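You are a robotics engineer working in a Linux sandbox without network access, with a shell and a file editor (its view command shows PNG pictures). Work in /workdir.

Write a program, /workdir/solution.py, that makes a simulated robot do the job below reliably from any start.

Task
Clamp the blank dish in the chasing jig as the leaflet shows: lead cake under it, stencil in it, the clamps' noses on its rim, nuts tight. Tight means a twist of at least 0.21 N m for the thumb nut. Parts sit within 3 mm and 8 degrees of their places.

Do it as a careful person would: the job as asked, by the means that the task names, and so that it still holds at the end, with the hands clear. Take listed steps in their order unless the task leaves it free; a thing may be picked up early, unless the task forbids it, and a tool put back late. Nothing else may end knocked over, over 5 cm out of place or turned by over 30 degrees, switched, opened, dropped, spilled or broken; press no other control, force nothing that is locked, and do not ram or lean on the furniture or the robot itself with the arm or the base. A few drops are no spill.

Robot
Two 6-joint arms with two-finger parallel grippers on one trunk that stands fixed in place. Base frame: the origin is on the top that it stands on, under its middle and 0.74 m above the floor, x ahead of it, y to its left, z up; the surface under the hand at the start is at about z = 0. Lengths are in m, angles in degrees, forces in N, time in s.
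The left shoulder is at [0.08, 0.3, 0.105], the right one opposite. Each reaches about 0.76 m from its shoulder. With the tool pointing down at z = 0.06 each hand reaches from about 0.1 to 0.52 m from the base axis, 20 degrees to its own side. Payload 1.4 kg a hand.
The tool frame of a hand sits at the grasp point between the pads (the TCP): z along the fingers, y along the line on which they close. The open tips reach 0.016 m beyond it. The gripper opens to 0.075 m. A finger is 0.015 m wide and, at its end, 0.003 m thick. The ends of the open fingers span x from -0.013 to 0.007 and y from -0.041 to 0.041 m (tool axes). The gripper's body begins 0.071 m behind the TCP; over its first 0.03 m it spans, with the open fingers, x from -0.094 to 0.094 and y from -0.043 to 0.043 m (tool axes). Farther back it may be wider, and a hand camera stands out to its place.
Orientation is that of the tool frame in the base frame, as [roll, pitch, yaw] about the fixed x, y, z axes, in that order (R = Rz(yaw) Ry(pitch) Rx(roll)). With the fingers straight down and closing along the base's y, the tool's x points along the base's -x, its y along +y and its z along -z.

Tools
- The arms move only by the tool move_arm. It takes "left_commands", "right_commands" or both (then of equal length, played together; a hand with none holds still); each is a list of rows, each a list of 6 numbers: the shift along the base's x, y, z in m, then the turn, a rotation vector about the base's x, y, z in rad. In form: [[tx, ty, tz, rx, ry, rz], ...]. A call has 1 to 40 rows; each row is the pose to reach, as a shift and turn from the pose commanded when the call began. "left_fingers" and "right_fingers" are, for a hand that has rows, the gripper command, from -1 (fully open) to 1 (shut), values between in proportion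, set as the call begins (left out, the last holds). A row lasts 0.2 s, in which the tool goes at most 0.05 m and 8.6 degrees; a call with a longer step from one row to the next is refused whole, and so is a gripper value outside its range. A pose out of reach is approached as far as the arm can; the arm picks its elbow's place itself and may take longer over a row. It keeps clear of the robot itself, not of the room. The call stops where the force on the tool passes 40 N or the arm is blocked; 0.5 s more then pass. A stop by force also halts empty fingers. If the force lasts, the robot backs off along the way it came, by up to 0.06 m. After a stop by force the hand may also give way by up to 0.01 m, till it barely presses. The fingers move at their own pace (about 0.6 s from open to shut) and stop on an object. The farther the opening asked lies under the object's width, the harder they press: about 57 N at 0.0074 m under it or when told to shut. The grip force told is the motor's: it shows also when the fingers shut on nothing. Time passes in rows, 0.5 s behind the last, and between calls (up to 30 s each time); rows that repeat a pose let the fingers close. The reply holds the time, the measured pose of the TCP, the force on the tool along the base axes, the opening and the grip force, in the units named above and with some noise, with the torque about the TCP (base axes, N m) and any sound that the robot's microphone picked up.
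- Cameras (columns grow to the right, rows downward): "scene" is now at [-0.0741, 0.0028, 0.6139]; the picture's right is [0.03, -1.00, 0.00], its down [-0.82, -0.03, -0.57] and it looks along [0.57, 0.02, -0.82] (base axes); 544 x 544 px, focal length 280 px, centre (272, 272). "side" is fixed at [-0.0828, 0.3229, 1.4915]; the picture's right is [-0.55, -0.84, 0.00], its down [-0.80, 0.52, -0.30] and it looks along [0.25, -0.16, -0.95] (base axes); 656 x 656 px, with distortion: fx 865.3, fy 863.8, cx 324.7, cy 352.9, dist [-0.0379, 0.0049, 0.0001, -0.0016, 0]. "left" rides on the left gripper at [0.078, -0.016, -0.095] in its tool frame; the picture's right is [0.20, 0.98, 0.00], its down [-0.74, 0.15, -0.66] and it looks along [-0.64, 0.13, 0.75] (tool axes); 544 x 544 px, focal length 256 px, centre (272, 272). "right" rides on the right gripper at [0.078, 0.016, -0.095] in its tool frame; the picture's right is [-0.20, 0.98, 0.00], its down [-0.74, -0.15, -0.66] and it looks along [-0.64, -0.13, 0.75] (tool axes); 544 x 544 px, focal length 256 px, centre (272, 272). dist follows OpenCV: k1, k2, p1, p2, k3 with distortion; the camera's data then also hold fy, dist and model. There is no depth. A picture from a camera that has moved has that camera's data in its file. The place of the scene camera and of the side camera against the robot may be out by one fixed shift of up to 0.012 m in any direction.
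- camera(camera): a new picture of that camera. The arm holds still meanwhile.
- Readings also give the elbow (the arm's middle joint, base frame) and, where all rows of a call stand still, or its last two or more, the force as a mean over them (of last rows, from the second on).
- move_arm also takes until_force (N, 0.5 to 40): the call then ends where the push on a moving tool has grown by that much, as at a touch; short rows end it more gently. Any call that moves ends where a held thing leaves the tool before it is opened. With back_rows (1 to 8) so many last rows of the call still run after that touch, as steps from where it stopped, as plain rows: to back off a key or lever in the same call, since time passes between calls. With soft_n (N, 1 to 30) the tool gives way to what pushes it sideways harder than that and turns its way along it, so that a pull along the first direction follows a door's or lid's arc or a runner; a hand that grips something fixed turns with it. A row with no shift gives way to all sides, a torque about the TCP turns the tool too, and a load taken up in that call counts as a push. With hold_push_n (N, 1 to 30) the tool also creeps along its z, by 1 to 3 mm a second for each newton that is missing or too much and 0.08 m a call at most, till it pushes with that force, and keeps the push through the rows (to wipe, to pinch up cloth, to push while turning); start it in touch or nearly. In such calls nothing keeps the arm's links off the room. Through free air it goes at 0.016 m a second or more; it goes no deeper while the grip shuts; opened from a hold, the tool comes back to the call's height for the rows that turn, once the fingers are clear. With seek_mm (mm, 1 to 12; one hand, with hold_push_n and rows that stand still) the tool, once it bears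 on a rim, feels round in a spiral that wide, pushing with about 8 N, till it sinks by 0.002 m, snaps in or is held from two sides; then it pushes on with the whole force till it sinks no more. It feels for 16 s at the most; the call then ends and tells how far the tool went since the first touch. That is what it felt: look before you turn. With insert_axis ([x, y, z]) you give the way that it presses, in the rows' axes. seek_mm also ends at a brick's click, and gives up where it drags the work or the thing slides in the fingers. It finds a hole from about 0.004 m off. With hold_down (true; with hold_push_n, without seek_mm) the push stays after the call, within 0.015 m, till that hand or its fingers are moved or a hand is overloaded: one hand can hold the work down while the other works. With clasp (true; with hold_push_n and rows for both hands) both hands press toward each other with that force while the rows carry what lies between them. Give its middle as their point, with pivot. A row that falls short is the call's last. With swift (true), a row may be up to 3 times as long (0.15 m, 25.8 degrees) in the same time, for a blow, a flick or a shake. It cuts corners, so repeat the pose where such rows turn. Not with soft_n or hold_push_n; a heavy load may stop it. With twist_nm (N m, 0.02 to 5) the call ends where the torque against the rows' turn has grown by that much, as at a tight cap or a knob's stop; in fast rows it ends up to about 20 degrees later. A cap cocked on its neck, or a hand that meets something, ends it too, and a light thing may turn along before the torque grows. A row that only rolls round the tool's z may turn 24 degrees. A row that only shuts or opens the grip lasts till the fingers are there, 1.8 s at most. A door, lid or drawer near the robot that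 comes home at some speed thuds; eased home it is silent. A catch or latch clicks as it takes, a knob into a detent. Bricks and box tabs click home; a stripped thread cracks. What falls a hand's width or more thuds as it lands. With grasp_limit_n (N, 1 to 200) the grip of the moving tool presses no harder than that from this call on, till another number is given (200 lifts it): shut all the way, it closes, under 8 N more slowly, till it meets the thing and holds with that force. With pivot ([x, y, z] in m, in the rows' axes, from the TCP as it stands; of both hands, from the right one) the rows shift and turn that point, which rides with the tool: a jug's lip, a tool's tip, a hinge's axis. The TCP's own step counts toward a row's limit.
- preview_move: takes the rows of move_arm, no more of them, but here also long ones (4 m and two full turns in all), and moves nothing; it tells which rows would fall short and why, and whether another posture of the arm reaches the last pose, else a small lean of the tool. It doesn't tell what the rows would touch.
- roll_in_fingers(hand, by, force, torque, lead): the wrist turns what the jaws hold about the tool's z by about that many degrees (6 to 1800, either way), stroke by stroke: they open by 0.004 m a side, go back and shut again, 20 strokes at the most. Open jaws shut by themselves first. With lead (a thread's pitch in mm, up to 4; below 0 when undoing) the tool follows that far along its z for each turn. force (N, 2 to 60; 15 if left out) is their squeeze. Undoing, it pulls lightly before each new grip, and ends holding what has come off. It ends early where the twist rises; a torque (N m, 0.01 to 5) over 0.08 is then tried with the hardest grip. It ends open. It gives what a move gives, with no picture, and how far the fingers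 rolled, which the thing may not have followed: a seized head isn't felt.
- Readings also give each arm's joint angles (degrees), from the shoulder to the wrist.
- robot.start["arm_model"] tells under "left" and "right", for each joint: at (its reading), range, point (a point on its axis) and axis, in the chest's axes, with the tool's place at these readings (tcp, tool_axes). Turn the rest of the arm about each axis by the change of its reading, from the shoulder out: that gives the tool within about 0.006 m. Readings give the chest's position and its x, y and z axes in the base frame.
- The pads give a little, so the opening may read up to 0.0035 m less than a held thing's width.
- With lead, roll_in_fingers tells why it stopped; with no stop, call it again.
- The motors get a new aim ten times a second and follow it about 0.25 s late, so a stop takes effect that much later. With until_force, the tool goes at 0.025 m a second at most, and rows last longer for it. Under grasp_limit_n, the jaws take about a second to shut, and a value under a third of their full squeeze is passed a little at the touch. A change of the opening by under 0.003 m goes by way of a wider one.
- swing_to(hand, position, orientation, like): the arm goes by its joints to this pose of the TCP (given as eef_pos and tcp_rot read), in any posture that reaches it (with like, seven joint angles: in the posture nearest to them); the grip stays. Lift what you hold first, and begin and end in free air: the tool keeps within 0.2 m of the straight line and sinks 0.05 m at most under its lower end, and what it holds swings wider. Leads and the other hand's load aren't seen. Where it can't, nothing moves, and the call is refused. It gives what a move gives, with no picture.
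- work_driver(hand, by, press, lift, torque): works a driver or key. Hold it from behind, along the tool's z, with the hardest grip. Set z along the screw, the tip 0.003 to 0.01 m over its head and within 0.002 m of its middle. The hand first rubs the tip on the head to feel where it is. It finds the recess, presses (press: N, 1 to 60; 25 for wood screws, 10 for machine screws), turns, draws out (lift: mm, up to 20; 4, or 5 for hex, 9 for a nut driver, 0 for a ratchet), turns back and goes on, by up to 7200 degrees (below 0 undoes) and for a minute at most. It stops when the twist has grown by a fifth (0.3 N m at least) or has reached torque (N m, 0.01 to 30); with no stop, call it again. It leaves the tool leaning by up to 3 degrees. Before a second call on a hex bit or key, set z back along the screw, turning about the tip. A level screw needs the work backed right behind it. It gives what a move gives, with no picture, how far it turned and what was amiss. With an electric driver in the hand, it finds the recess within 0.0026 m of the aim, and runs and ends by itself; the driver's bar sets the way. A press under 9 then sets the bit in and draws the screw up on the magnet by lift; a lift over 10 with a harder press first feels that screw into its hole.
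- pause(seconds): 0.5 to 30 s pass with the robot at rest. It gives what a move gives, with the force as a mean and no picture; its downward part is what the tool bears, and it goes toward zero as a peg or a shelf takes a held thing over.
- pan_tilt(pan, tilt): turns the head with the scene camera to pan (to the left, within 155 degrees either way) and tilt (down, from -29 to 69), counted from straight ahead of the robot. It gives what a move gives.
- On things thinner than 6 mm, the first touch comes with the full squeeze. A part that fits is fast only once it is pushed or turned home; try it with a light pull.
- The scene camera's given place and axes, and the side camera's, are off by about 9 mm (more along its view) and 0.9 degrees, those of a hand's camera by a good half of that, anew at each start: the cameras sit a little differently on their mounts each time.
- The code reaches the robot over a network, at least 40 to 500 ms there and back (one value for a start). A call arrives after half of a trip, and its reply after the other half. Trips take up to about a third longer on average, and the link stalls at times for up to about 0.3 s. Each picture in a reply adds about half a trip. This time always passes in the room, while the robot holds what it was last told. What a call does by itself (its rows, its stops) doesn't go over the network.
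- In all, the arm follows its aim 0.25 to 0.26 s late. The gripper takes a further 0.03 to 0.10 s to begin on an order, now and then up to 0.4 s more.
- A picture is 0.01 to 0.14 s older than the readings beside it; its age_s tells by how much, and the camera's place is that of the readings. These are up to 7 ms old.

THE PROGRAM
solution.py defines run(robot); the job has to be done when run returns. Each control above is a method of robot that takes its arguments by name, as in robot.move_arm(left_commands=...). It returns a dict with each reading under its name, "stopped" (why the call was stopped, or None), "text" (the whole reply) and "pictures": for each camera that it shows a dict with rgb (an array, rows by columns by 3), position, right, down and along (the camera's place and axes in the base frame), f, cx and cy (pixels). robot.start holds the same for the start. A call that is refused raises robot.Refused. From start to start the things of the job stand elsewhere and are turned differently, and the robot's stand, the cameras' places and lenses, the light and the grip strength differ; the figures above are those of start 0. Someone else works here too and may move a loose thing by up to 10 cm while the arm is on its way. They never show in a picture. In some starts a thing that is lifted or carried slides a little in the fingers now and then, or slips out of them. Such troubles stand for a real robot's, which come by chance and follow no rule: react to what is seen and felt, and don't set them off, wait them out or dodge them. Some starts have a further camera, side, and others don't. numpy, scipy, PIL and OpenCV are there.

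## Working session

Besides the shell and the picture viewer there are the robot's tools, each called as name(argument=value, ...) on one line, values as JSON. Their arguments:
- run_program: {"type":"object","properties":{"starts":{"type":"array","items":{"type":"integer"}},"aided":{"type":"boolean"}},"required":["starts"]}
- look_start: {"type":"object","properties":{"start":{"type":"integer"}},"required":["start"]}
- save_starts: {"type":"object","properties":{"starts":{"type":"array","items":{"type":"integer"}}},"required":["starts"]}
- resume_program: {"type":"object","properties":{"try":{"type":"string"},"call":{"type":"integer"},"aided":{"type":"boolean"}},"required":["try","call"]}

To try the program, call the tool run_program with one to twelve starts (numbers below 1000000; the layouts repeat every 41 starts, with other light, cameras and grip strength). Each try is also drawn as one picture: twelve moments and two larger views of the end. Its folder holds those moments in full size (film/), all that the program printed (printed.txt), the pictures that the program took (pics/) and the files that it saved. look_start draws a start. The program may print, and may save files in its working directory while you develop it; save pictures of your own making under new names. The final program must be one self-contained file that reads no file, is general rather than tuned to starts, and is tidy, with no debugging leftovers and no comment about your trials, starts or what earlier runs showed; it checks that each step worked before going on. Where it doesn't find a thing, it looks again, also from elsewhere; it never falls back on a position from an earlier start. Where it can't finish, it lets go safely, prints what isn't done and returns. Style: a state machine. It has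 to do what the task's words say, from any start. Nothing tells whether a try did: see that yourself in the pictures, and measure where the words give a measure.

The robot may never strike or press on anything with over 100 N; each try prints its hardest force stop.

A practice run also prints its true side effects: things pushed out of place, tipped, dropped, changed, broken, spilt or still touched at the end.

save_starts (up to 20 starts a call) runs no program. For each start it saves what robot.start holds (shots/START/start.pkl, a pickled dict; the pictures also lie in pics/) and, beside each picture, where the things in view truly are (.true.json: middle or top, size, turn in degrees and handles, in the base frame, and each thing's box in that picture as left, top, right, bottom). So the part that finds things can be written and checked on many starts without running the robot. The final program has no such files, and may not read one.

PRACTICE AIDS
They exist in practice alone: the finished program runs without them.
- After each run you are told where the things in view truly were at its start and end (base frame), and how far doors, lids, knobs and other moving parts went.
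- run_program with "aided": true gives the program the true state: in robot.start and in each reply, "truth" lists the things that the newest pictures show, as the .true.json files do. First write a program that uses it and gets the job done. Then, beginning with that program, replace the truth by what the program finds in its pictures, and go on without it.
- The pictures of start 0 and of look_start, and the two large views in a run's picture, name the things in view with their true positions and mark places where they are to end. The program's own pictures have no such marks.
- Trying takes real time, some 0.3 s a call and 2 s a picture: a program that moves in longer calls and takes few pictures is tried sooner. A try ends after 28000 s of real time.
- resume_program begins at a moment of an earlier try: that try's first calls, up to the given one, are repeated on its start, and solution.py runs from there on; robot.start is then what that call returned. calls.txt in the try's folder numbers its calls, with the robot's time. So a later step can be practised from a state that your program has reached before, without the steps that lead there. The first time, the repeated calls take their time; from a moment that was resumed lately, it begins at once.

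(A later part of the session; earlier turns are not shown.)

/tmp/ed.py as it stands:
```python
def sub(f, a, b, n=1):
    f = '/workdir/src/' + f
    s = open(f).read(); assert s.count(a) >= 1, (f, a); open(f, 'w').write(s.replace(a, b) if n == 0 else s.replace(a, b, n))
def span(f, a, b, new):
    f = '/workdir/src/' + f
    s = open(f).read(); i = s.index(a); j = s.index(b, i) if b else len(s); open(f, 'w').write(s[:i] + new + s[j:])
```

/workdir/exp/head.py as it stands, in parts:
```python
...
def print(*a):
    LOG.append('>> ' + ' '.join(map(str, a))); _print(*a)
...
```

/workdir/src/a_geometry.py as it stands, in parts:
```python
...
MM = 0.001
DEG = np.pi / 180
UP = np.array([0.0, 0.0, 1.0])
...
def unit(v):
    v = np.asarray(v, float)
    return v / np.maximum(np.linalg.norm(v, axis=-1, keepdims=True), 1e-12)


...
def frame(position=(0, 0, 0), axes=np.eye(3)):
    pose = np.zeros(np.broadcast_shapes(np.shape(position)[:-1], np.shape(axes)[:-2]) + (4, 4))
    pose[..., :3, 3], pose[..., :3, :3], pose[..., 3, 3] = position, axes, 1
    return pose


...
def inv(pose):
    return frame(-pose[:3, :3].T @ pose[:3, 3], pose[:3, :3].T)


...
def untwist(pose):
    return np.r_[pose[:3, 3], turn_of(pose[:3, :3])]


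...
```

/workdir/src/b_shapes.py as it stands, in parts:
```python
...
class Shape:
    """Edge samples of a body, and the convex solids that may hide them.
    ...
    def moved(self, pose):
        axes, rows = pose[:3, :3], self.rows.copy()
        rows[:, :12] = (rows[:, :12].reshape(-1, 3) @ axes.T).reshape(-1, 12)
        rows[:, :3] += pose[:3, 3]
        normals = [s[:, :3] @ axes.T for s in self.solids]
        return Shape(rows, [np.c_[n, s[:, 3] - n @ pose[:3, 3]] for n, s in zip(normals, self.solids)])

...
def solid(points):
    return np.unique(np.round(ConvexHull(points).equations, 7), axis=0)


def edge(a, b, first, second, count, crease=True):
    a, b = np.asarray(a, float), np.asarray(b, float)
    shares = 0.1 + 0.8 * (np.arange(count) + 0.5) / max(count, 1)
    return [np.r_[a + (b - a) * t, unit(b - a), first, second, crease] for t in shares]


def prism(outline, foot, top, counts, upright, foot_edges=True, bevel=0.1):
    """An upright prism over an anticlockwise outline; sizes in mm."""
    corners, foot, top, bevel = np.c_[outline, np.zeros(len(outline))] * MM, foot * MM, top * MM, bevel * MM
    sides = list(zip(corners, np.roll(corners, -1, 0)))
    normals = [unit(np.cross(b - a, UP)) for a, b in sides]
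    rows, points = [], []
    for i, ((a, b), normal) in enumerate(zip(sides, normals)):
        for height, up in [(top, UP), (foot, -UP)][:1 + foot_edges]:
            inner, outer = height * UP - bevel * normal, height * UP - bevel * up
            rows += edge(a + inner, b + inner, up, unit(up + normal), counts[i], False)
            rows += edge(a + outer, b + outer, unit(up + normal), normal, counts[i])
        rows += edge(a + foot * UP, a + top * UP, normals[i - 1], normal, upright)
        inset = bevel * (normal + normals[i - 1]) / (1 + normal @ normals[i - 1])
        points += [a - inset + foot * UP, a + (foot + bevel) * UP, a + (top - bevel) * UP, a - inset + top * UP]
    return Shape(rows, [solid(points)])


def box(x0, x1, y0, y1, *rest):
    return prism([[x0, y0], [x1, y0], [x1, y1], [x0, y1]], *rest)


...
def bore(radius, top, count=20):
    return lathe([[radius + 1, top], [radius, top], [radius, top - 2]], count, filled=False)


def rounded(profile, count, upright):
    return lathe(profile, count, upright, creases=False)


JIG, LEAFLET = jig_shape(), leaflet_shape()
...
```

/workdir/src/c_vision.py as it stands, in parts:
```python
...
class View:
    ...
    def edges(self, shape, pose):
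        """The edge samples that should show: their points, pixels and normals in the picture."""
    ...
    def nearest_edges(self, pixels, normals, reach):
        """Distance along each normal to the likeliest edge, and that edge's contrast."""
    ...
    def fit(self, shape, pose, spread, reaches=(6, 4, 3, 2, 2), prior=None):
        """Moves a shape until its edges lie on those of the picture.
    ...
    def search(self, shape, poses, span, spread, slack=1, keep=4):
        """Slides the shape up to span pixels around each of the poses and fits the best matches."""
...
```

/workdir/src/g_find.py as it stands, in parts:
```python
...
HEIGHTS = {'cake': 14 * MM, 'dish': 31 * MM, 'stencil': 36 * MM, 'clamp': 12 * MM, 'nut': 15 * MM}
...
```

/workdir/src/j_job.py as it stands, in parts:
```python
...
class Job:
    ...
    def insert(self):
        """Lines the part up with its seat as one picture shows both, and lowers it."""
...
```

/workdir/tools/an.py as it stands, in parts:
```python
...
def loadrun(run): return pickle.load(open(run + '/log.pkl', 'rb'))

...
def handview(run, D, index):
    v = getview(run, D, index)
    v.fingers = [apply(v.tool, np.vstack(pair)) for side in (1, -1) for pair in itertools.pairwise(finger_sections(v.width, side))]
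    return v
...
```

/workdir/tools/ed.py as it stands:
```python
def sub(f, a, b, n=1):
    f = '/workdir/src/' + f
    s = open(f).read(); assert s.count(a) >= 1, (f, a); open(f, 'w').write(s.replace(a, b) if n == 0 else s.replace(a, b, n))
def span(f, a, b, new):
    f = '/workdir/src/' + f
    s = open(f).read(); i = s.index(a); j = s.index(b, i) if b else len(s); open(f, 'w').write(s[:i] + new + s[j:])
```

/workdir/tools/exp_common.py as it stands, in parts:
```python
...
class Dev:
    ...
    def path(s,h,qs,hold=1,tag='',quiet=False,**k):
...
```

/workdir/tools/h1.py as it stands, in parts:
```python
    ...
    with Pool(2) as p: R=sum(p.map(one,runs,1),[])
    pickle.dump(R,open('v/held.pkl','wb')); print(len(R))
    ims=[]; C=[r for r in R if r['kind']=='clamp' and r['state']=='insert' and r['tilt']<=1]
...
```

View /workdir/v/m.png

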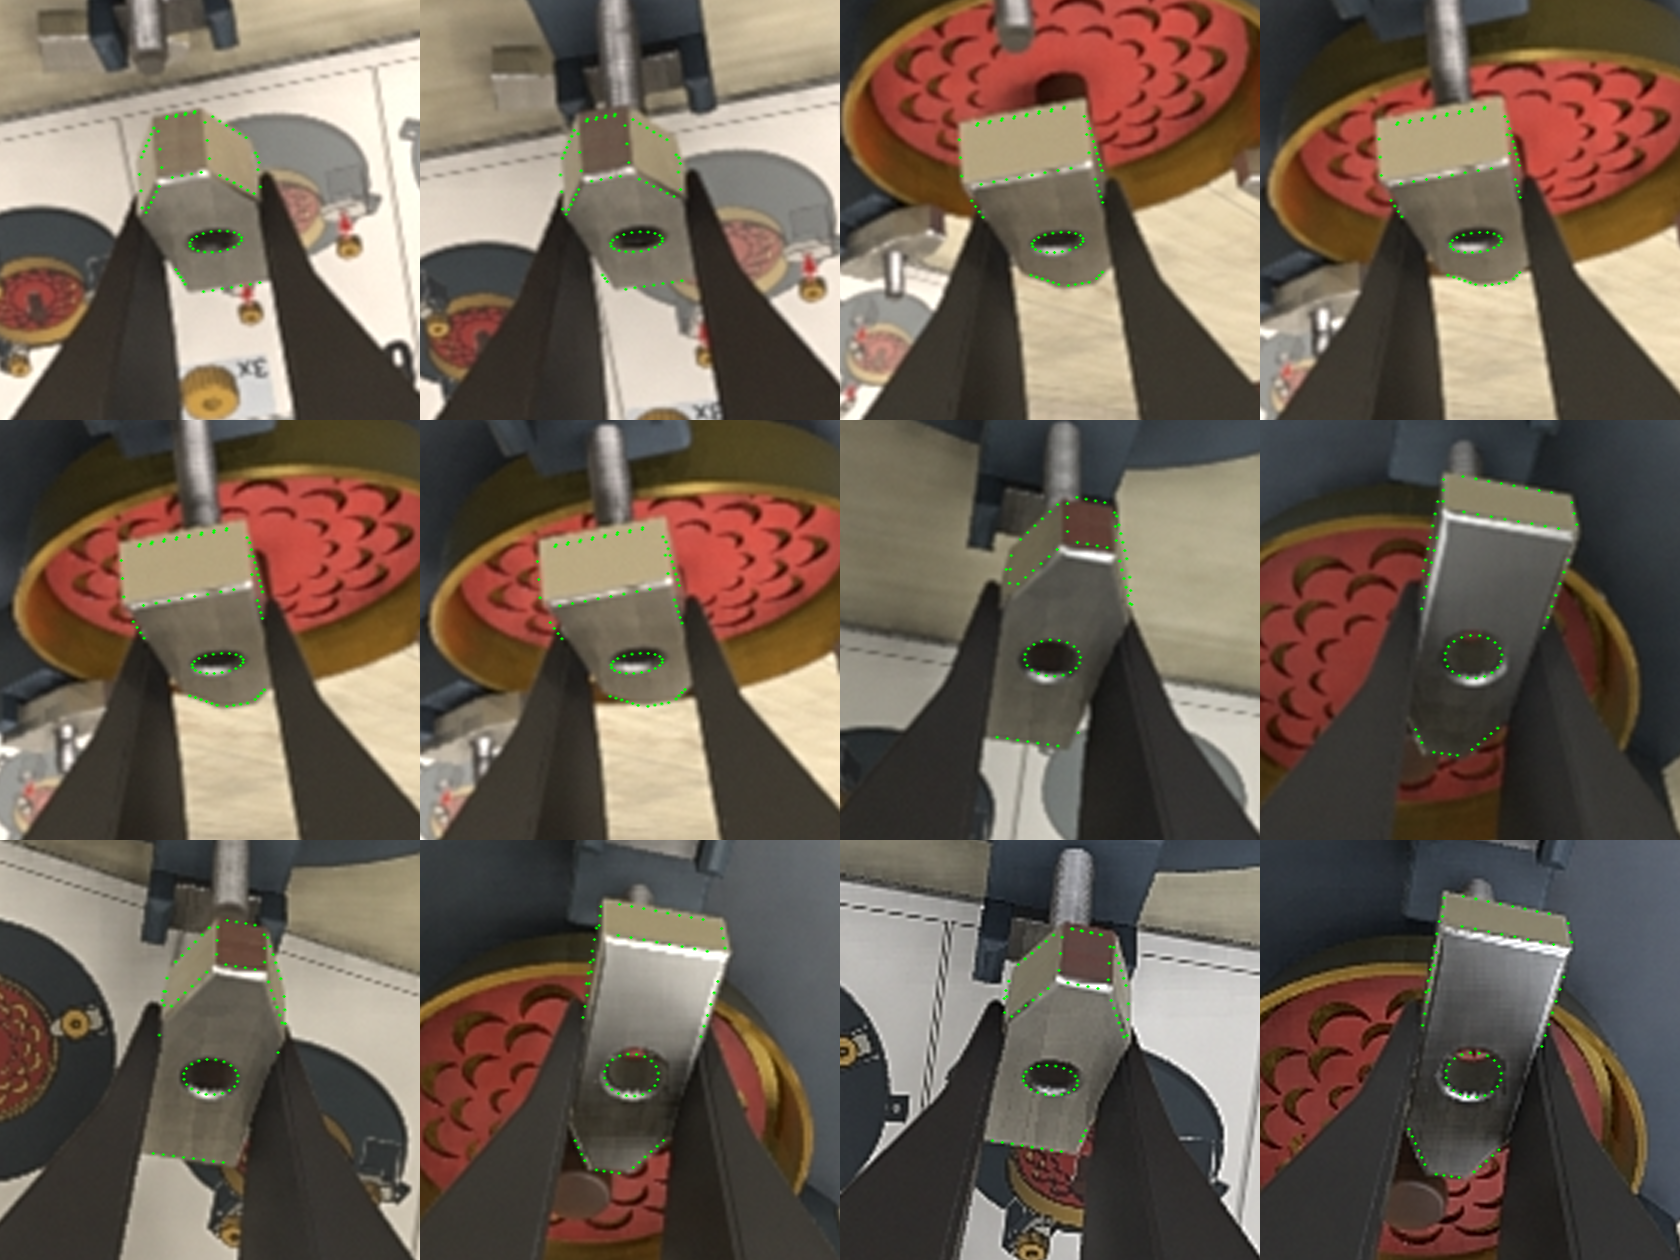

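```bash
cd /workdir && export OMP_NUM_THREADS=1 OPENBLAS_NUM_THREADS=1 && python3 - <<'E'
import sys; sys.path.insert(0,'tools')
from ed import *
span('b_shapes.py','def prism(','def box(','''def prism(outline, foot, top, counts, upright, foot_edges=True, bevel=0.1):
    """An upright prism over an anticlockwise outline, bevelled at its top; sizes in mm."""
    corners, foot, top, bevel = np.c_[outline, np.zeros(len(outline))] * MM, foot * MM, top * MM, bevel * MM
    sides = list(zip(corners, np.roll(corners, -1, 0)))
    normals = [unit(np.cross(b - a, UP)) for a, b in sides]
    rows, points = [], []
    for i, ((a, b), normal) in enumerate(zip(sides, normals)):
        inner, outer = top * UP - bevel * normal, (top - bevel) * UP
        rows += edge(a + inner, b + inner, UP, unit(UP + normal), counts[i], False)
        rows += edge(a + outer, b + outer, unit(UP + normal), normal, counts[i])
        rows += edge(a + foot * UP, b + foot * UP, -UP, normal, counts[i] * foot_edges)
        rows += edge(a + foot * UP, a + top * UP, normals[i - 1], normal, upright)
        inset = bevel * (normal + normals[i - 1]) / (1 + normal @ normals[i - 1])
        points += [a + foot * UP, a + outer, a - inset + top * UP]
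    return Shape(rows, [solid(points)])


''')
E
sed -n 70,92p src/b_shapes.py | tail -6
cat > tools/h2.py <<'E'
from an import *
H=pickle.load(open('v/held.pkl','rb')); kind=sys.argv[1]
def nut(p): return rounded([[0,0],[p[0]-p[2],0],[p[0],p[2]],[p[0],p[1]-p[3]],[p[0]-p[3],p[1]],[0,p[1]]],48,4)+bore(p[4],p[1]-p[5]+1)
def clamp(p): return prism([[p[0],-p[1]],[p[0],p[1]],[p[2],p[3]],[-p[4],p[3]],[-p[4],-p[3]],[p[2],-p[3]]],p[9]-1,p[6],[4,6,14,8,14,6],3,bevel=p[5])+bore(p[7],p[8])
make,p=dict(nut=(nut,[13.9,15,1,1,4.2,1]),clamp=(clamp,[25,3.7,12.8,10,25.9,.8,12,4.7,12,1]))[kind]; p=np.array(p,float)
C=[]; DD={}
for r in H:
    if r['kind']!=kind or r['tilt']>2: continue
    D=DD.get(r['run']) or DD.setdefault(r['run'],loadrun(r['run'])); v=handview(r['run'],D,r['i'])
    T=r['centre']@frame((0.45*MM*(kind=='clamp'),0,-HEIGHTS[kind]/2))
    v.screens=v.screens+[s for s in JIG.moved(r['jig']).solids]
    C.append([v,T,T,r])
sp=(0.5*MM,)*3+(1.2*DEG,1.2*DEG,0.7*DEG if kind=='clamp' else 1e-4)
T_=C[::len(C)//30+1]
def score(shape,keep=False):
    tot=[]
    for c in T_:
        v,T,P,r=c; f=v.fit(shape,P,sp,(3,2,2) if keep else (2,),prior=T)
        pts,px,n=v.edges(shape,f.pose); d,k=v.nearest_edges(px,n,2); e=untwist(inv(T)@f.pose)[:3]/MM
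        tot.append(np.mean(np.clip(k/16,0,1)*np.exp(-0.5*(d/0.55)**2))-0.02*min(e@e,6))
        if keep: c[2]=f.pose
    return np.mean(tot)
def bias(shape):
    E=[]
    for v,T,P,r in C:
        f=v.search(shape,[T],8,(3*MM,3*MM,3*MM,2*DEG,3*DEG,sp[5])); s=unit((T-v.pose)[:3,3]); e=(f.pose-T)[:3,3]/MM
        E.append([e@s,np.linalg.norm(e[:2]),e[2],f.quality,r['state']=='insert'])
    E=np.array(E)
    for m in (1,0): print(' held' if m else ' seated',(E[:,4]==m).sum(),'along/xy/z/q mean',E[E[:,4]==m,:4].mean(0),'sd',E[E[:,4]==m,:4].std(0),flush=True)
print(kind,len(C)); bias(make(p)); best=score(make(p),True)
for step in (0.5,0.25,0.25,0.12):
    best=score(make(p))
    for i in range(len(p)):
        for s in (step,-step):
            while True:
                q=p.copy(); q[i]+=s
                if q[i]<=0.05: break
                sc=score(make(q))
                if sc>best+1.5e-3: best,p=sc,q
                else: break
    score(make(p),True); print(step,p,round(best,3),flush=True)
bias(make(p))
E
(timeout 500 python3 tools/h2.py clamp > v/a.txt 2>&1 & timeout 500 python3 tools/h2.py nut > v/b.txt 2>&1; wait; cat v/a.txt v/b.txt)
```

```text
    for i, normal in enumerate(normals):
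        if normal[0] > 0.9 and steps[i, 1] > 4 * MM:
            for a in np.arange(0, 360, 10) * DEG:
                rows += edge(at(profile[i], a), at(profile[i + 1], a),
                             at(normal, a - 5 * DEG), at(normal, a + 5 * DEG), upright, False)
    corners = [at(v, a) for v in profile for a in np.arange(0, 360, 18) * DEG]
clamp 70
 held 51 along/xy/z/q mean [-0.82  0.88  0.51  0.75] sd [1.23 0.55 1.07 0.08]
 seated 19 along/xy/z/q mean [-0.05  0.89  0.03  0.81] sd [1.84 0.61 1.61 0.08]
0.5 [24.5  4.2 12.3 10.  26.4  0.8 12.5  4.7 12.   1. ] 0.735
0.25 [24.5   4.2  12.3  10.   26.15  0.8  12.5   4.7  12.    0.75] 0.751
0.25 [24.5   4.2  12.3  10.   26.15  0.8  12.5   4.7  12.    0.75] 0.751
0.12 [24.5   4.08 12.3  10.   26.15  0.8  12.5   4.7  12.    0.75] 0.755
 held 51 along/xy/z/q mean [-0.04  0.82 -0.07  0.85] sd [1.36 0.51 1.11 0.08]
 seated 19 along/xy/z/q mean [ 0.21  0.89 -0.28  0.87] sd [1.83 0.68 1.66 0.09]
nut 78
 held 63 along/xy/z/q mean [ 1.02  1.   -0.78  0.93] sd [0.88 0.5  0.55 0.07]
 seated 15 along/xy/z/q mean [ 1.    0.81 -0.87  0.9 ] sd [0.6  0.34 0.35 0.05]
0.5 [13.9 15.   1.5  1.   4.2  1. ] 0.806
0.25 [13.9  15.25  1.5   1.25  4.2   1.  ] 0.812
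0.25 [13.9  15.25  1.5   1.25  4.2   1.  ] 0.811
0.12 [13.9  15.25  1.5   1.25  4.08  1.  ] 0.819
 held 63 along/xy/z/q mean [ 0.23  0.82 -0.34  0.93] sd [0.87 0.44 0.5  0.07]
 seated 15 along/xy/z/q mean [ 0.34  0.66 -0.36  0.91] sd [0.58 0.29 0.35 0.04]
```

```bash
cd /workdir && wc -l src/*.py exp/head.py && cat mk.sh && cat src/a_geometry.py src/b_shapes.py
```

```text
  116 src/a_geometry.py
  176 src/b_shapes.py
  178 src/c_vision.py
  315 src/d_arm.py
   38 src/e_calib.py
  141 src/f_space.py
  109 src/g_find.py
  190 src/h_plan.py
   95 src/i_world.py
  485 src/j_job.py
   34 exp/head.py
 1877 total
#!/bin/bash
cd /workdir; cat src/[a-z]_*.py exp/head.py "$@" > solution.py; python3 -m py_compile solution.py
import contextlib
import copy
import itertools
import re
from collections import namedtuple
from functools import lru_cache, partial

import cv2
import numpy as np
from scipy import ndimage
from scipy.optimize import least_squares
from scipy.spatial import ConvexHull
from scipy.spatial.transform import Rotation

MM = 0.001
DEG = np.pi / 180
UP = np.array([0.0, 0.0, 1.0])
RANDOM = np.random.default_rng(0)


class Trouble(Exception):
    """A step did not work out and has to be tried anew."""


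# ---------------------------------------------------------------- geometry

def turn_about(axis, angle):
    """The rotation about a base axis, for one angle or an array of them."""
    i, j = (axis + 1) % 3, (axis + 2) % 3
    axes = np.zeros(np.shape(angle) + (3, 3))
    axes[..., axis, axis] = 1
    axes[..., i, i] = axes[..., j, j] = np.cos(angle)
    axes[..., j, i], axes[..., i, j] = np.sin(angle), -np.sin(angle)
    return axes


rx, ry, rz = (partial(turn_about, axis) for axis in range(3))


def unit(v):
    v = np.asarray(v, float)
    return v / np.maximum(np.linalg.norm(v, axis=-1, keepdims=True), 1e-12)


def wrap(a, period=2 * np.pi):
    return (a + period / 2) % period - period / 2


def frame(position=(0, 0, 0), axes=np.eye(3)):
    pose = np.zeros(np.broadcast_shapes(np.shape(position)[:-1], np.shape(axes)[:-2]) + (4, 4))
    pose[..., :3, 3], pose[..., :3, :3], pose[..., 3, 3] = position, axes, 1
    return pose


def flat(x, y, yaw=0.0, z=0.0):
    return frame((x, y, z), rz(yaw))


def inv(pose):
    return frame(-pose[:3, :3].T @ pose[:3, 3], pose[:3, :3].T)


def apply(pose, points):
    """Points of a body at one pose, or at each of an array of poses."""
    points = np.asarray(points)
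    position = pose[..., :3, 3] if min(pose.ndim - 1, points.ndim) == 1 else pose[..., None, :3, 3]
    return points @ np.swapaxes(pose[..., :3, :3], -1, -2) + position


def twist(x):
    return frame(x[:3], cv2.Rodrigues(np.asarray(x[3:6], float))[0])


def turn_of(axes):
    return Rotation.from_matrix(axes).as_rotvec()


def untwist(pose):
    return np.r_[pose[:3, 3], turn_of(pose[:3, :3])]


def shifted(pose, shift):
    return frame(pose[..., :3, 3] + shift, pose[..., :3, :3])


def raised(pose, height):
    return shifted(pose, height * UP)


def between(a, b, share):
    turn = cv2.Rodrigues(share * turn_of(b[:3, :3] @ a[:3, :3].T))[0]
    return frame(a[:3, 3] + share * (b[:3, 3] - a[:3, 3]), turn @ a[:3, :3])


def yaw_of(pose):
    return np.arctan2(pose[..., 1, 0], pose[..., 0, 0])


def level(pose):
    return frame(pose[:3, 3], rz(yaw_of(pose)))


def tilt_of(pose):
    return np.arccos(np.clip(pose[2, 2], -1, 1))


def apart(a, b):
    """Distance of two poses as seen from above."""
    return np.linalg.norm(a[:2, 3] - b[:2, 3])


def downward(yaw, lean=0.0):
    """Tool axes with the camera looking towards yaw and the fingers leaning that way."""
    return rz(yaw) @ ry(np.pi - lean)


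# ---------------------------------------------------------------- shapes

class Shape:
    """Edge samples of a body, and the convex solids that may hide them.

    A row holds a point, the edge's direction, the normals of the two faces that meet
    there, and whether the edge also shows where it is no outline.
    """

    def __init__(self, rows=(), solids=()):
        self.rows = np.reshape(np.asarray(rows, float), (-1, 13))
        self.solids = list(solids)

    def __add__(self, other):
        return Shape(np.vstack([self.rows, other.rows]), self.solids + other.solids)

    def moved(self, pose):
        axes, rows = pose[:3, :3], self.rows.copy()
        rows[:, :12] = (rows[:, :12].reshape(-1, 3) @ axes.T).reshape(-1, 12)
        rows[:, :3] += pose[:3, 3]
        normals = [s[:, :3] @ axes.T for s in self.solids]
        return Shape(rows, [np.c_[n, s[:, 3] - n @ pose[:3, 3]] for n, s in zip(normals, self.solids)])

    def seen_from(self, eye):
        rows = self.rows
        sight = eye - rows[:, :3]
        first, second = (rows[:, 6:9] * sight).sum(1) > 0, (rows[:, 9:12] * sight).sum(1) > 0
        rows = rows[(first != second) | (first & second & (rows[:, 12] > 0))]
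        return rows[~hidden(rows[:, :3], eye, self.solids)]


def hidden(points, eye, solids, swell=-0.2 * MM):
    """Tells for each point whether one of the solids lies between it and the eye."""
    out = np.zeros(len(points), bool)
    length = np.linalg.norm(eye - points, axis=1)
    rays = (eye - points) / length[:, None]
    for faces in solids:
        height, rate = points @ faces[:, :3].T + faces[:, 3] - swell, rays @ faces[:, :3].T
        reach = -height / np.where(np.abs(rate) < 1e-9, 1e-9, rate)
        enter = np.where(rate < 0, reach, -np.inf).max(1)
        leave = np.where(rate >= 0, reach, np.inf).min(1)
        out |= (leave > np.maximum(enter, 0) + 0.25 * MM) & (enter < length)
    return out


def solid(points):
    return np.unique(np.round(ConvexHull(points).equations, 7), axis=0)


def edge(a, b, first, second, count, crease=True):
    a, b = np.asarray(a, float), np.asarray(b, float)
    shares = 0.1 + 0.8 * (np.arange(count) + 0.5) / max(count, 1)
    return [np.r_[a + (b - a) * t, unit(b - a), first, second, crease] for t in shares]


def prism(outline, foot, top, counts, upright, foot_edges=True, bevel=0.1):
    """An upright prism over an anticlockwise outline, bevelled at its top; sizes in mm."""
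    corners, foot, top, bevel = np.c_[outline, np.zeros(len(outline))] * MM, foot * MM, top * MM, bevel * MM
    sides = list(zip(corners, np.roll(corners, -1, 0)))
    normals = [unit(np.cross(b - a, UP)) for a, b in sides]
    rows, points = [], []
    for i, ((a, b), normal) in enumerate(zip(sides, normals)):
        inner, outer = top * UP - bevel * normal, (top - bevel) * UP
        rows += edge(a + inner, b + inner, UP, unit(UP + normal), counts[i], False)
        rows += edge(a + outer, b + outer, unit(UP + normal), normal, counts[i])
        rows += edge(a + foot * UP, b + foot * UP, -UP, normal, counts[i] * foot_edges)
        rows += edge(a + foot * UP, a + top * UP, normals[i - 1], normal, upright)
        inset = bevel * (normal + normals[i - 1]) / (1 + normal @ normals[i - 1])
        points += [a + foot * UP, a + outer, a - inset + top * UP]
    return Shape(rows, [solid(points)])


def box(x0, x1, y0, y1, *rest):
    return prism([[x0, y0], [x1, y0], [x1, y1], [x0, y1]], *rest)


def lathe(profile, count, upright=0, filled=True, creases=True):
    """A body of revolution with a profile of (radius, height) points; sizes in mm."""
    def at(v, a):
        return np.array([v[0] * np.cos(a), v[0] * np.sin(a), v[1]])

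    profile = np.array(profile) * MM
    steps = np.diff(profile, axis=0)
    normals = unit(np.c_[steps[:, 1], -steps[:, 0]])
    rows = [np.r_[at(profile[i], a), -np.sin(a), np.cos(a), 0, at(normals[i - 1], a), at(normals[i], a), creases]
            for i in range(1, len(profile) - 1) for a in np.arange(count) * 2 * np.pi / count]
    for i, normal in enumerate(normals):
        if normal[0] > 0.9 and steps[i, 1] > 4 * MM:
            for a in np.arange(0, 360, 10) * DEG:
                rows += edge(at(profile[i], a), at(profile[i + 1], a),
                             at(normal, a - 5 * DEG), at(normal, a + 5 * DEG), upright, False)
    corners = [at(v, a) for v in profile for a in np.arange(0, 360, 18) * DEG]
    return Shape(rows, [solid(corners)] if filled else [])


def loft(near, far, count, cap=0):
    """The solid between two quadrilaterals, of which only the outline shows."""
    middle = np.vstack([near, far]).mean(0)
    normals, rows = [], []
    for i, j in zip(range(4), (1, 2, 3, 0)):
        normal = unit(np.cross(far[j] - near[i], far[i] - near[j]))
        normals.append(normal * np.sign(normal @ (near[i] + near[j] + far[i] + far[j] - 4 * middle)))
    for i, j in zip(range(4), (1, 2, 3, 0)):
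        rows += edge(near[i], far[i], normals[i - 1], normals[i], count, False)
        rows += edge(near[i], near[j], UP, normals[i], cap, False)
    return Shape(rows, [solid(np.vstack([near, far]))])


# Cross-sections of a finger in mm: tool z, its two x and its two distances from the jaw.
FINGER = np.array([[14.33, 5.99, -6.15, 0.0, 2.81], [-12.3, 6.01, -29.03, 0.72, 7.53],
                   [-52.0, 6.27, -65.02, 3.56, 23.91]])
TIP = FINGER[0][0] * MM


def finger_sections(width, side):
    return [np.array([[x * MM, side * (width / 2 + y * MM), z * MM]
                      for x, y in ((front, inner), (front, outer), (back, outer), (back, inner))])
            for z, front, back, inner, outer in FINGER]


def fingers_shape(width):
    shape = Shape()
    for side in (1, -1):
        tip, knee, root = finger_sections(width, side)
        shape += loft(tip, knee, 16, 4) + loft(knee, root, 16)
    return shape


PLATE_RADIUS, PLATE_TOP = 122 * MM, 13.9 * MM
STUD_CIRCLE, STUD_TOP, PAD_TOP = 88.2 * MM, 86 * MM, 55.9 * MM


def jig_shape():
    """The jig, with its x axis through the block that faces the leaflet."""
    shape = lathe([[0, 0], [122, 0], [122, 13.9], [0, 13.9]], 120)
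    shape += lathe([[33.5, 13.9], [33.5, 19.3], [29.8, 19.3], [29.8, 13.9]], 40, filled=False)
    post = box(78.9, 116, -16.4, 16.4, 13.9, 50.6, [8] * 4, 8, False)
    post += box(102.4, 116, -10.7, 10.7, 50.6, 55.9, [5] * 4, 0, False)
    for y in (10.7, -16.9):
        post += box(102.4, 116.2, y, y + 6.2, 50.6, 62.9, [4, 1, 4, 1], 3, False)
    post += lathe([[2.9, 50.6], [2.9, 85], [1.9, 86], [0, 86]], 14, 10, creases=False).moved(flat(STUD_CIRCLE, 0))
    lug = box(117, 140.2, -11.8, 11.8, 0, 6.2, [4, 5, 4, 0], 0)
    for piece, turns in ((post, (0, 120, 240)), (lug, (90, 270))):
        for turn in turns:
            shape += piece.moved(flat(0, 0, turn * DEG))
    return shape


def leaflet_shape():
    """The outline of the leaflet's board, which leans back along x."""
    corners = np.array([[-96.5, 210, 0], [-96.5, -210, 0], [50, -210, 265], [50, 210, 265]]) * MM
    face = unit(np.cross(corners[1] - corners[0], corners[2] - corners[1]))
    return Shape([row for a, b in zip(corners, np.roll(corners, -1, 0)) for row in edge(a, b, face, -face, 30)])


def bore(radius, top, count=20):
    return lathe([[radius + 1, top], [radius, top], [radius, top - 2]], count, filled=False)


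def rounded(profile, count, upright):
    return lathe(profile, count, upright, creases=False)


JIG, LEAFLET = jig_shape(), leaflet_shape()
SHAPES = {
    'cake': rounded([[0, 0], [27, 0], [28, 1], [28, 13], [27, 14], [0, 14]], 72, 3),
    'dish': rounded([[0, 1], [62, 3], [66, 8], [70, 30], [69.5, 30.8], [0, 30.8]], 90, 4)
    + lathe([[68, 30.8], [67.2, 30.8], [64, 8]], 90, filled=False, creases=False),
    'stencil': rounded([[0, 0], [60.3, 0], [60.3, 1.5], [0, 1.5]], 90, 0)
    + rounded([[0, 1.5], [8.3, 1.5], [9.6, 26], [10.6, 28.5], [10.6, 34], [9.8, 35], [0, 35]], 24, 6),
    'clamp': prism([[25, -3.7], [25, 3.7], [12.8, 10], [-25.9, 10], [-25.9, -10], [12.8, -10]],
                   0, 12, [4, 6, 14, 8, 14, 6], 3, bevel=0.8) + bore(4.7, 12),
    'nut': rounded([[0, 0], [12.9, 0], [13.9, 1], [13.9, 14], [12.9, 15], [0, 15]], 48, 4) + bore(4.2, 15),
}
```

```bash
cd /workdir && cat src/c_vision.py
```

```text
# ---------------------------------------------------------------- pictures

Fit = namedtuple('Fit', 'pose quality count share weight')
NO_FIT = Fit(np.eye(4), 0.0, 0, 0.0, np.zeros((6, 6)))
FACINGS = 8


class View:
    """A picture with the pose of its camera, and what is known to stand in front of things."""

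    def __init__(self, picture, pose=None):
        self.rgb = np.asarray(picture['rgb'])
        self.image = cv2.GaussianBlur(self.rgb.astype(np.float32), (0, 0), 0.6)
        self.focal = picture['f']
        self.centre = np.array([picture['cx'], picture['cy']]) - 0.5
        self.pose = camera_pose(picture) if pose is None else pose
        self.blocked = np.zeros(self.rgb.shape[:2], bool)
        self.screens, self.fingers = [], []
        self.responses = {}

    def pixels(self, points):
        """Projects points given in the camera's frame."""
        return points[..., :2] / np.maximum(points[..., 2:], 1e-3) * self.focal + self.centre

    def project(self, points):
        return self.pixels(apply(inv(self.pose), points))

    def clear(self, pixels):
        size = np.array(self.blocked.shape[::-1])
        column, row = np.moveaxis(np.clip(np.round(pixels), 0, size - 1).astype(int), -1, 0)
        return ((pixels > 3) & (pixels < size - 4)).all(-1) & ~self.blocked[row, column]

    def without(self, bodies):
        """This view with the pictures of convex bodies, given by their corners, left out."""
        view, mask = copy.copy(self), self.blocked.astype(np.uint8)
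        for corners in bodies + self.fingers:
            points = apply(inv(self.pose), corners)
            if np.any(points[:, 2] > 10 * MM):
                points[:, 2] = np.maximum(points[:, 2], 10 * MM)
                outline = cv2.convexHull(np.clip(self.pixels(points), -9000, 9000).astype(np.int32))
                cv2.fillConvexPoly(mask, outline, 1)
                cv2.polylines(mask, [outline], True, 1, 3)
        view.blocked, view.responses = mask > 0, {}
        return view

    def distance(self, pose):
        return np.linalg.norm(self.pose[:3, 3] - pose[:3, 3])

    def span(self, pose, reach):
        return int(reach * self.focal / self.distance(pose)) + 3

    def edges(self, shape, pose):
        """The edge samples that should show: their points, pixels and normals in the picture."""
        local = inv(self.pose) @ pose
        rows = shape.seen_from(inv(local)[:3, 3])
        rows = rows[self.clear(self.pixels(apply(local, rows[:, :3])))]
        rows = rows[~hidden(apply(pose, rows[:, :3]), self.pose[:3, 3], self.screens, 1.0 * MM)]
        pixels = self.pixels(apply(local, rows[:, :3]))
        along = unit(self.pixels(apply(local, rows[:, :3] + 1e-4 * rows[:, 3:6])) - pixels)
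        return rows[:, :3], pixels, along[:, ::-1] * [1, -1]

    def sample(self, pixels, image=None):
        pixels = pixels.astype(np.float32)
        return cv2.remap(self.image if image is None else image, pixels[..., 0], pixels[..., 1],
                         cv2.INTER_CUBIC, borderMode=cv2.BORDER_REPLICATE)

    def nearest_edges(self, pixels, normals, reach):
        """Distance along each normal to the likeliest edge, and that edge's contrast."""
        steps = np.arange(-reach - 1, reach + 1.01, 0.5)
        lines = pixels[:, None] + steps[None, :, None] * normals[:, None]
        along = (normals[:, ::-1] * [1, -1])[:, None]
        profile = sum(self.sample(lines + offset * along) for offset in (-1.5, 0, 1.5)) / 3
        slope, steps = np.linalg.norm(profile[:, 2:] - profile[:, :-2], axis=2), steps[1:-1]
        inner = slope[:, 1:-1]
        score = ((inner >= slope[:, :-2]) & (inner > slope[:, 2:])) * np.sqrt(inner)
        score *= np.exp(-0.5 * (steps[1:-1] / (0.8 * reach)) ** 2)
        best, found = score.argmax(1) + 1, score.max(1) > 0
        before, peak, after = (slope[np.arange(len(pixels)), best + k] for k in (-1, 0, 1))
        distance = steps[best] + 0.25 * (before - after) / np.minimum(before - 2 * peak + after, -1e-6)
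        return distance * found, peak * found

    def fit(self, shape, pose, spread, reaches=(6, 4, 3, 2, 2), prior=None):
        """Moves a shape until its edges lie on those of the picture.

        spread says how far it may be from the prior pose, along and about its own axes.
        """
        prior, stiffness = pose if prior is None else prior, np.diag(1 / np.array(spread) ** 2)
        for reach in reaches:
            points, pixels, normals = self.edges(shape, pose)
            if len(points) < 10:
                return NO_FIT._replace(pose=pose)
            distance, contrast = self.nearest_edges(pixels, normals, reach)
            goal, trust = (pixels * normals).sum(1) + distance, np.clip(contrast / 16, 0, 1)
            for _ in range(4):
                local = inv(self.pose) @ pose
                seen = apply(local, points)
                error = goal - (self.pixels(seen) * normals).sum(1)
                rate = np.c_[normals, -(normals * seen[:, :2]).sum(1) / seen[:, 2]]
                rate = rate * self.focal / seen[:, 2:] @ local[:3, :3]
                rate = np.c_[rate, np.cross(points, rate)]
                say = trust / (1 + (error / (0.25 * reach)) ** 2)
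                weight = rate.T @ (rate * say[:, None])
                pull = rate.T @ (say * error) - stiffness @ untwist(inv(prior) @ pose)
                pose = pose @ twist(np.linalg.solve(weight + stiffness, pull))
        share = len(points) / max(len(shape.seen_from((inv(pose) @ self.pose)[:3, 3])), 1)
        return Fit(pose, float((trust * (np.abs(error) < 0.8)).mean()), len(points), share, weight)

    def response(self, slack):
        """For each facing, how much an edge of that facing lies within slack of each pixel."""
        if slack not in self.responses:
            maps = edge_maps(self.image) * ~self.blocked
            disc = cv2.getStructuringElement(cv2.MORPH_ELLIPSE, (2 * slack + 1,) * 2)
            self.responses[slack] = np.array([cv2.blur(cv2.dilate(m, disc), (3, 3)) for m in maps])
        return self.responses[slack]

    def search(self, shape, poses, span, spread, slack=1, keep=4):
        """Slides the shape up to span pixels around each of the poses and fits the best matches."""
        maps = np.pad(self.response(slack), ((0, 0), (span, span), (span, span)))
        stride, found = max(slack, 1), []
        for pose in poses:
            points, pixels, normals = self.edges(shape, pose)
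            if len(points) < 10:
                continue
            thin = slice(None, None, len(points) // 200 + 1)
            score = np.mean([maps[k, v:v + 2 * span + 1:stride, u:u + 2 * span + 1:stride] for (u, v), k
                             in zip(np.round(pixels[thin]).astype(int), facing_of(normals[thin]))], axis=0)
            for row, column in zip(*np.nonzero(score == ndimage.maximum_filter(score, 7))):
                found.append((score[row, column], pose, points.mean(0), np.array([column, row]) * stride - span))
        fits = []
        for _, pose, middle, slide in sorted(found, key=lambda f: -f[0])[:keep]:
            start = self.slid(pose, middle, slide, spread)
            fits.append(self.fit(shape, start, spread, (3 * slack + 2, 2 * slack + 2, 3, 2, 2), prior=pose))
        return best_of(fits + [NO_FIT._replace(pose=poses[0])])

    def hunt(self, shape, pose, span, spread, enough):
        """Searches from random poses within the spread, and again around the best match, till it is good."""
        best = self.search(shape, [pose], span, spread, 1 + (span > 20))
        for scale in (0.8, 0.5, 0.8, 0.3):
            if best.quality < enough:
                around = pose if scale > 0.6 else best.pose
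                seeds = [around @ twist(x) for x in RANDOM.normal(size=(40, 6)) * spread * scale]
                best = best_of([best, self.search(shape, seeds, span, spread, 1 + (span * scale > 20), 8)])
        return best

    def slid(self, pose, point, slide, spread):
        """The likeliest pose in which the given point of a body shows so many pixels away."""
        goal, variance = self.project(apply(pose, point)) + slide, np.array(spread) ** 2
        for _ in range(3):
            here = self.project(apply(pose, point))
            rate = np.array([self.project(apply(pose @ twist(step), point)) - here
                             for step in 1e-5 * np.eye(6)]).T / 1e-5
            pose = pose @ twist(variance * (rate.T @ np.linalg.solve(rate * variance @ rate.T + 0.1 * np.eye(2),
                                                                     goal - here)))
        return pose


def best_of(fits):
    return max(fits, key=lambda fit: fit.quality, default=NO_FIT)


def camera_pose(picture):
    axes = np.array([picture['right'], picture['down'], picture['along']], float).T
    return frame(picture['position'], Rotation.from_matrix(axes).as_matrix())


def facing_of(normals):
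    return np.round(np.arctan2(normals[:, 1], normals[:, 0]) / np.pi * FACINGS).astype(int) % FACINGS


def edge_maps(image, contrast=8.0):
    """Edge strength from 0 to 1, for each direction in which an edge may face."""
    dx, dy = (cv2.Sobel(image, cv2.CV_32F, *order) / 8 for order in ((1, 0), (0, 1)))
    xx, yy, xy = (dx * dx).sum(2), (dy * dy).sum(2), (dx * dy).sum(2)
    strength, facing = np.sqrt(xx + yy), 0.5 * np.arctan2(2 * xy, xx - yy)
    strength = strength ** 2 / (strength ** 2 + contrast ** 2)
    return np.array([strength * np.cos(facing - k * np.pi / FACINGS) ** 8 for k in range(FACINGS)], np.float32)
```

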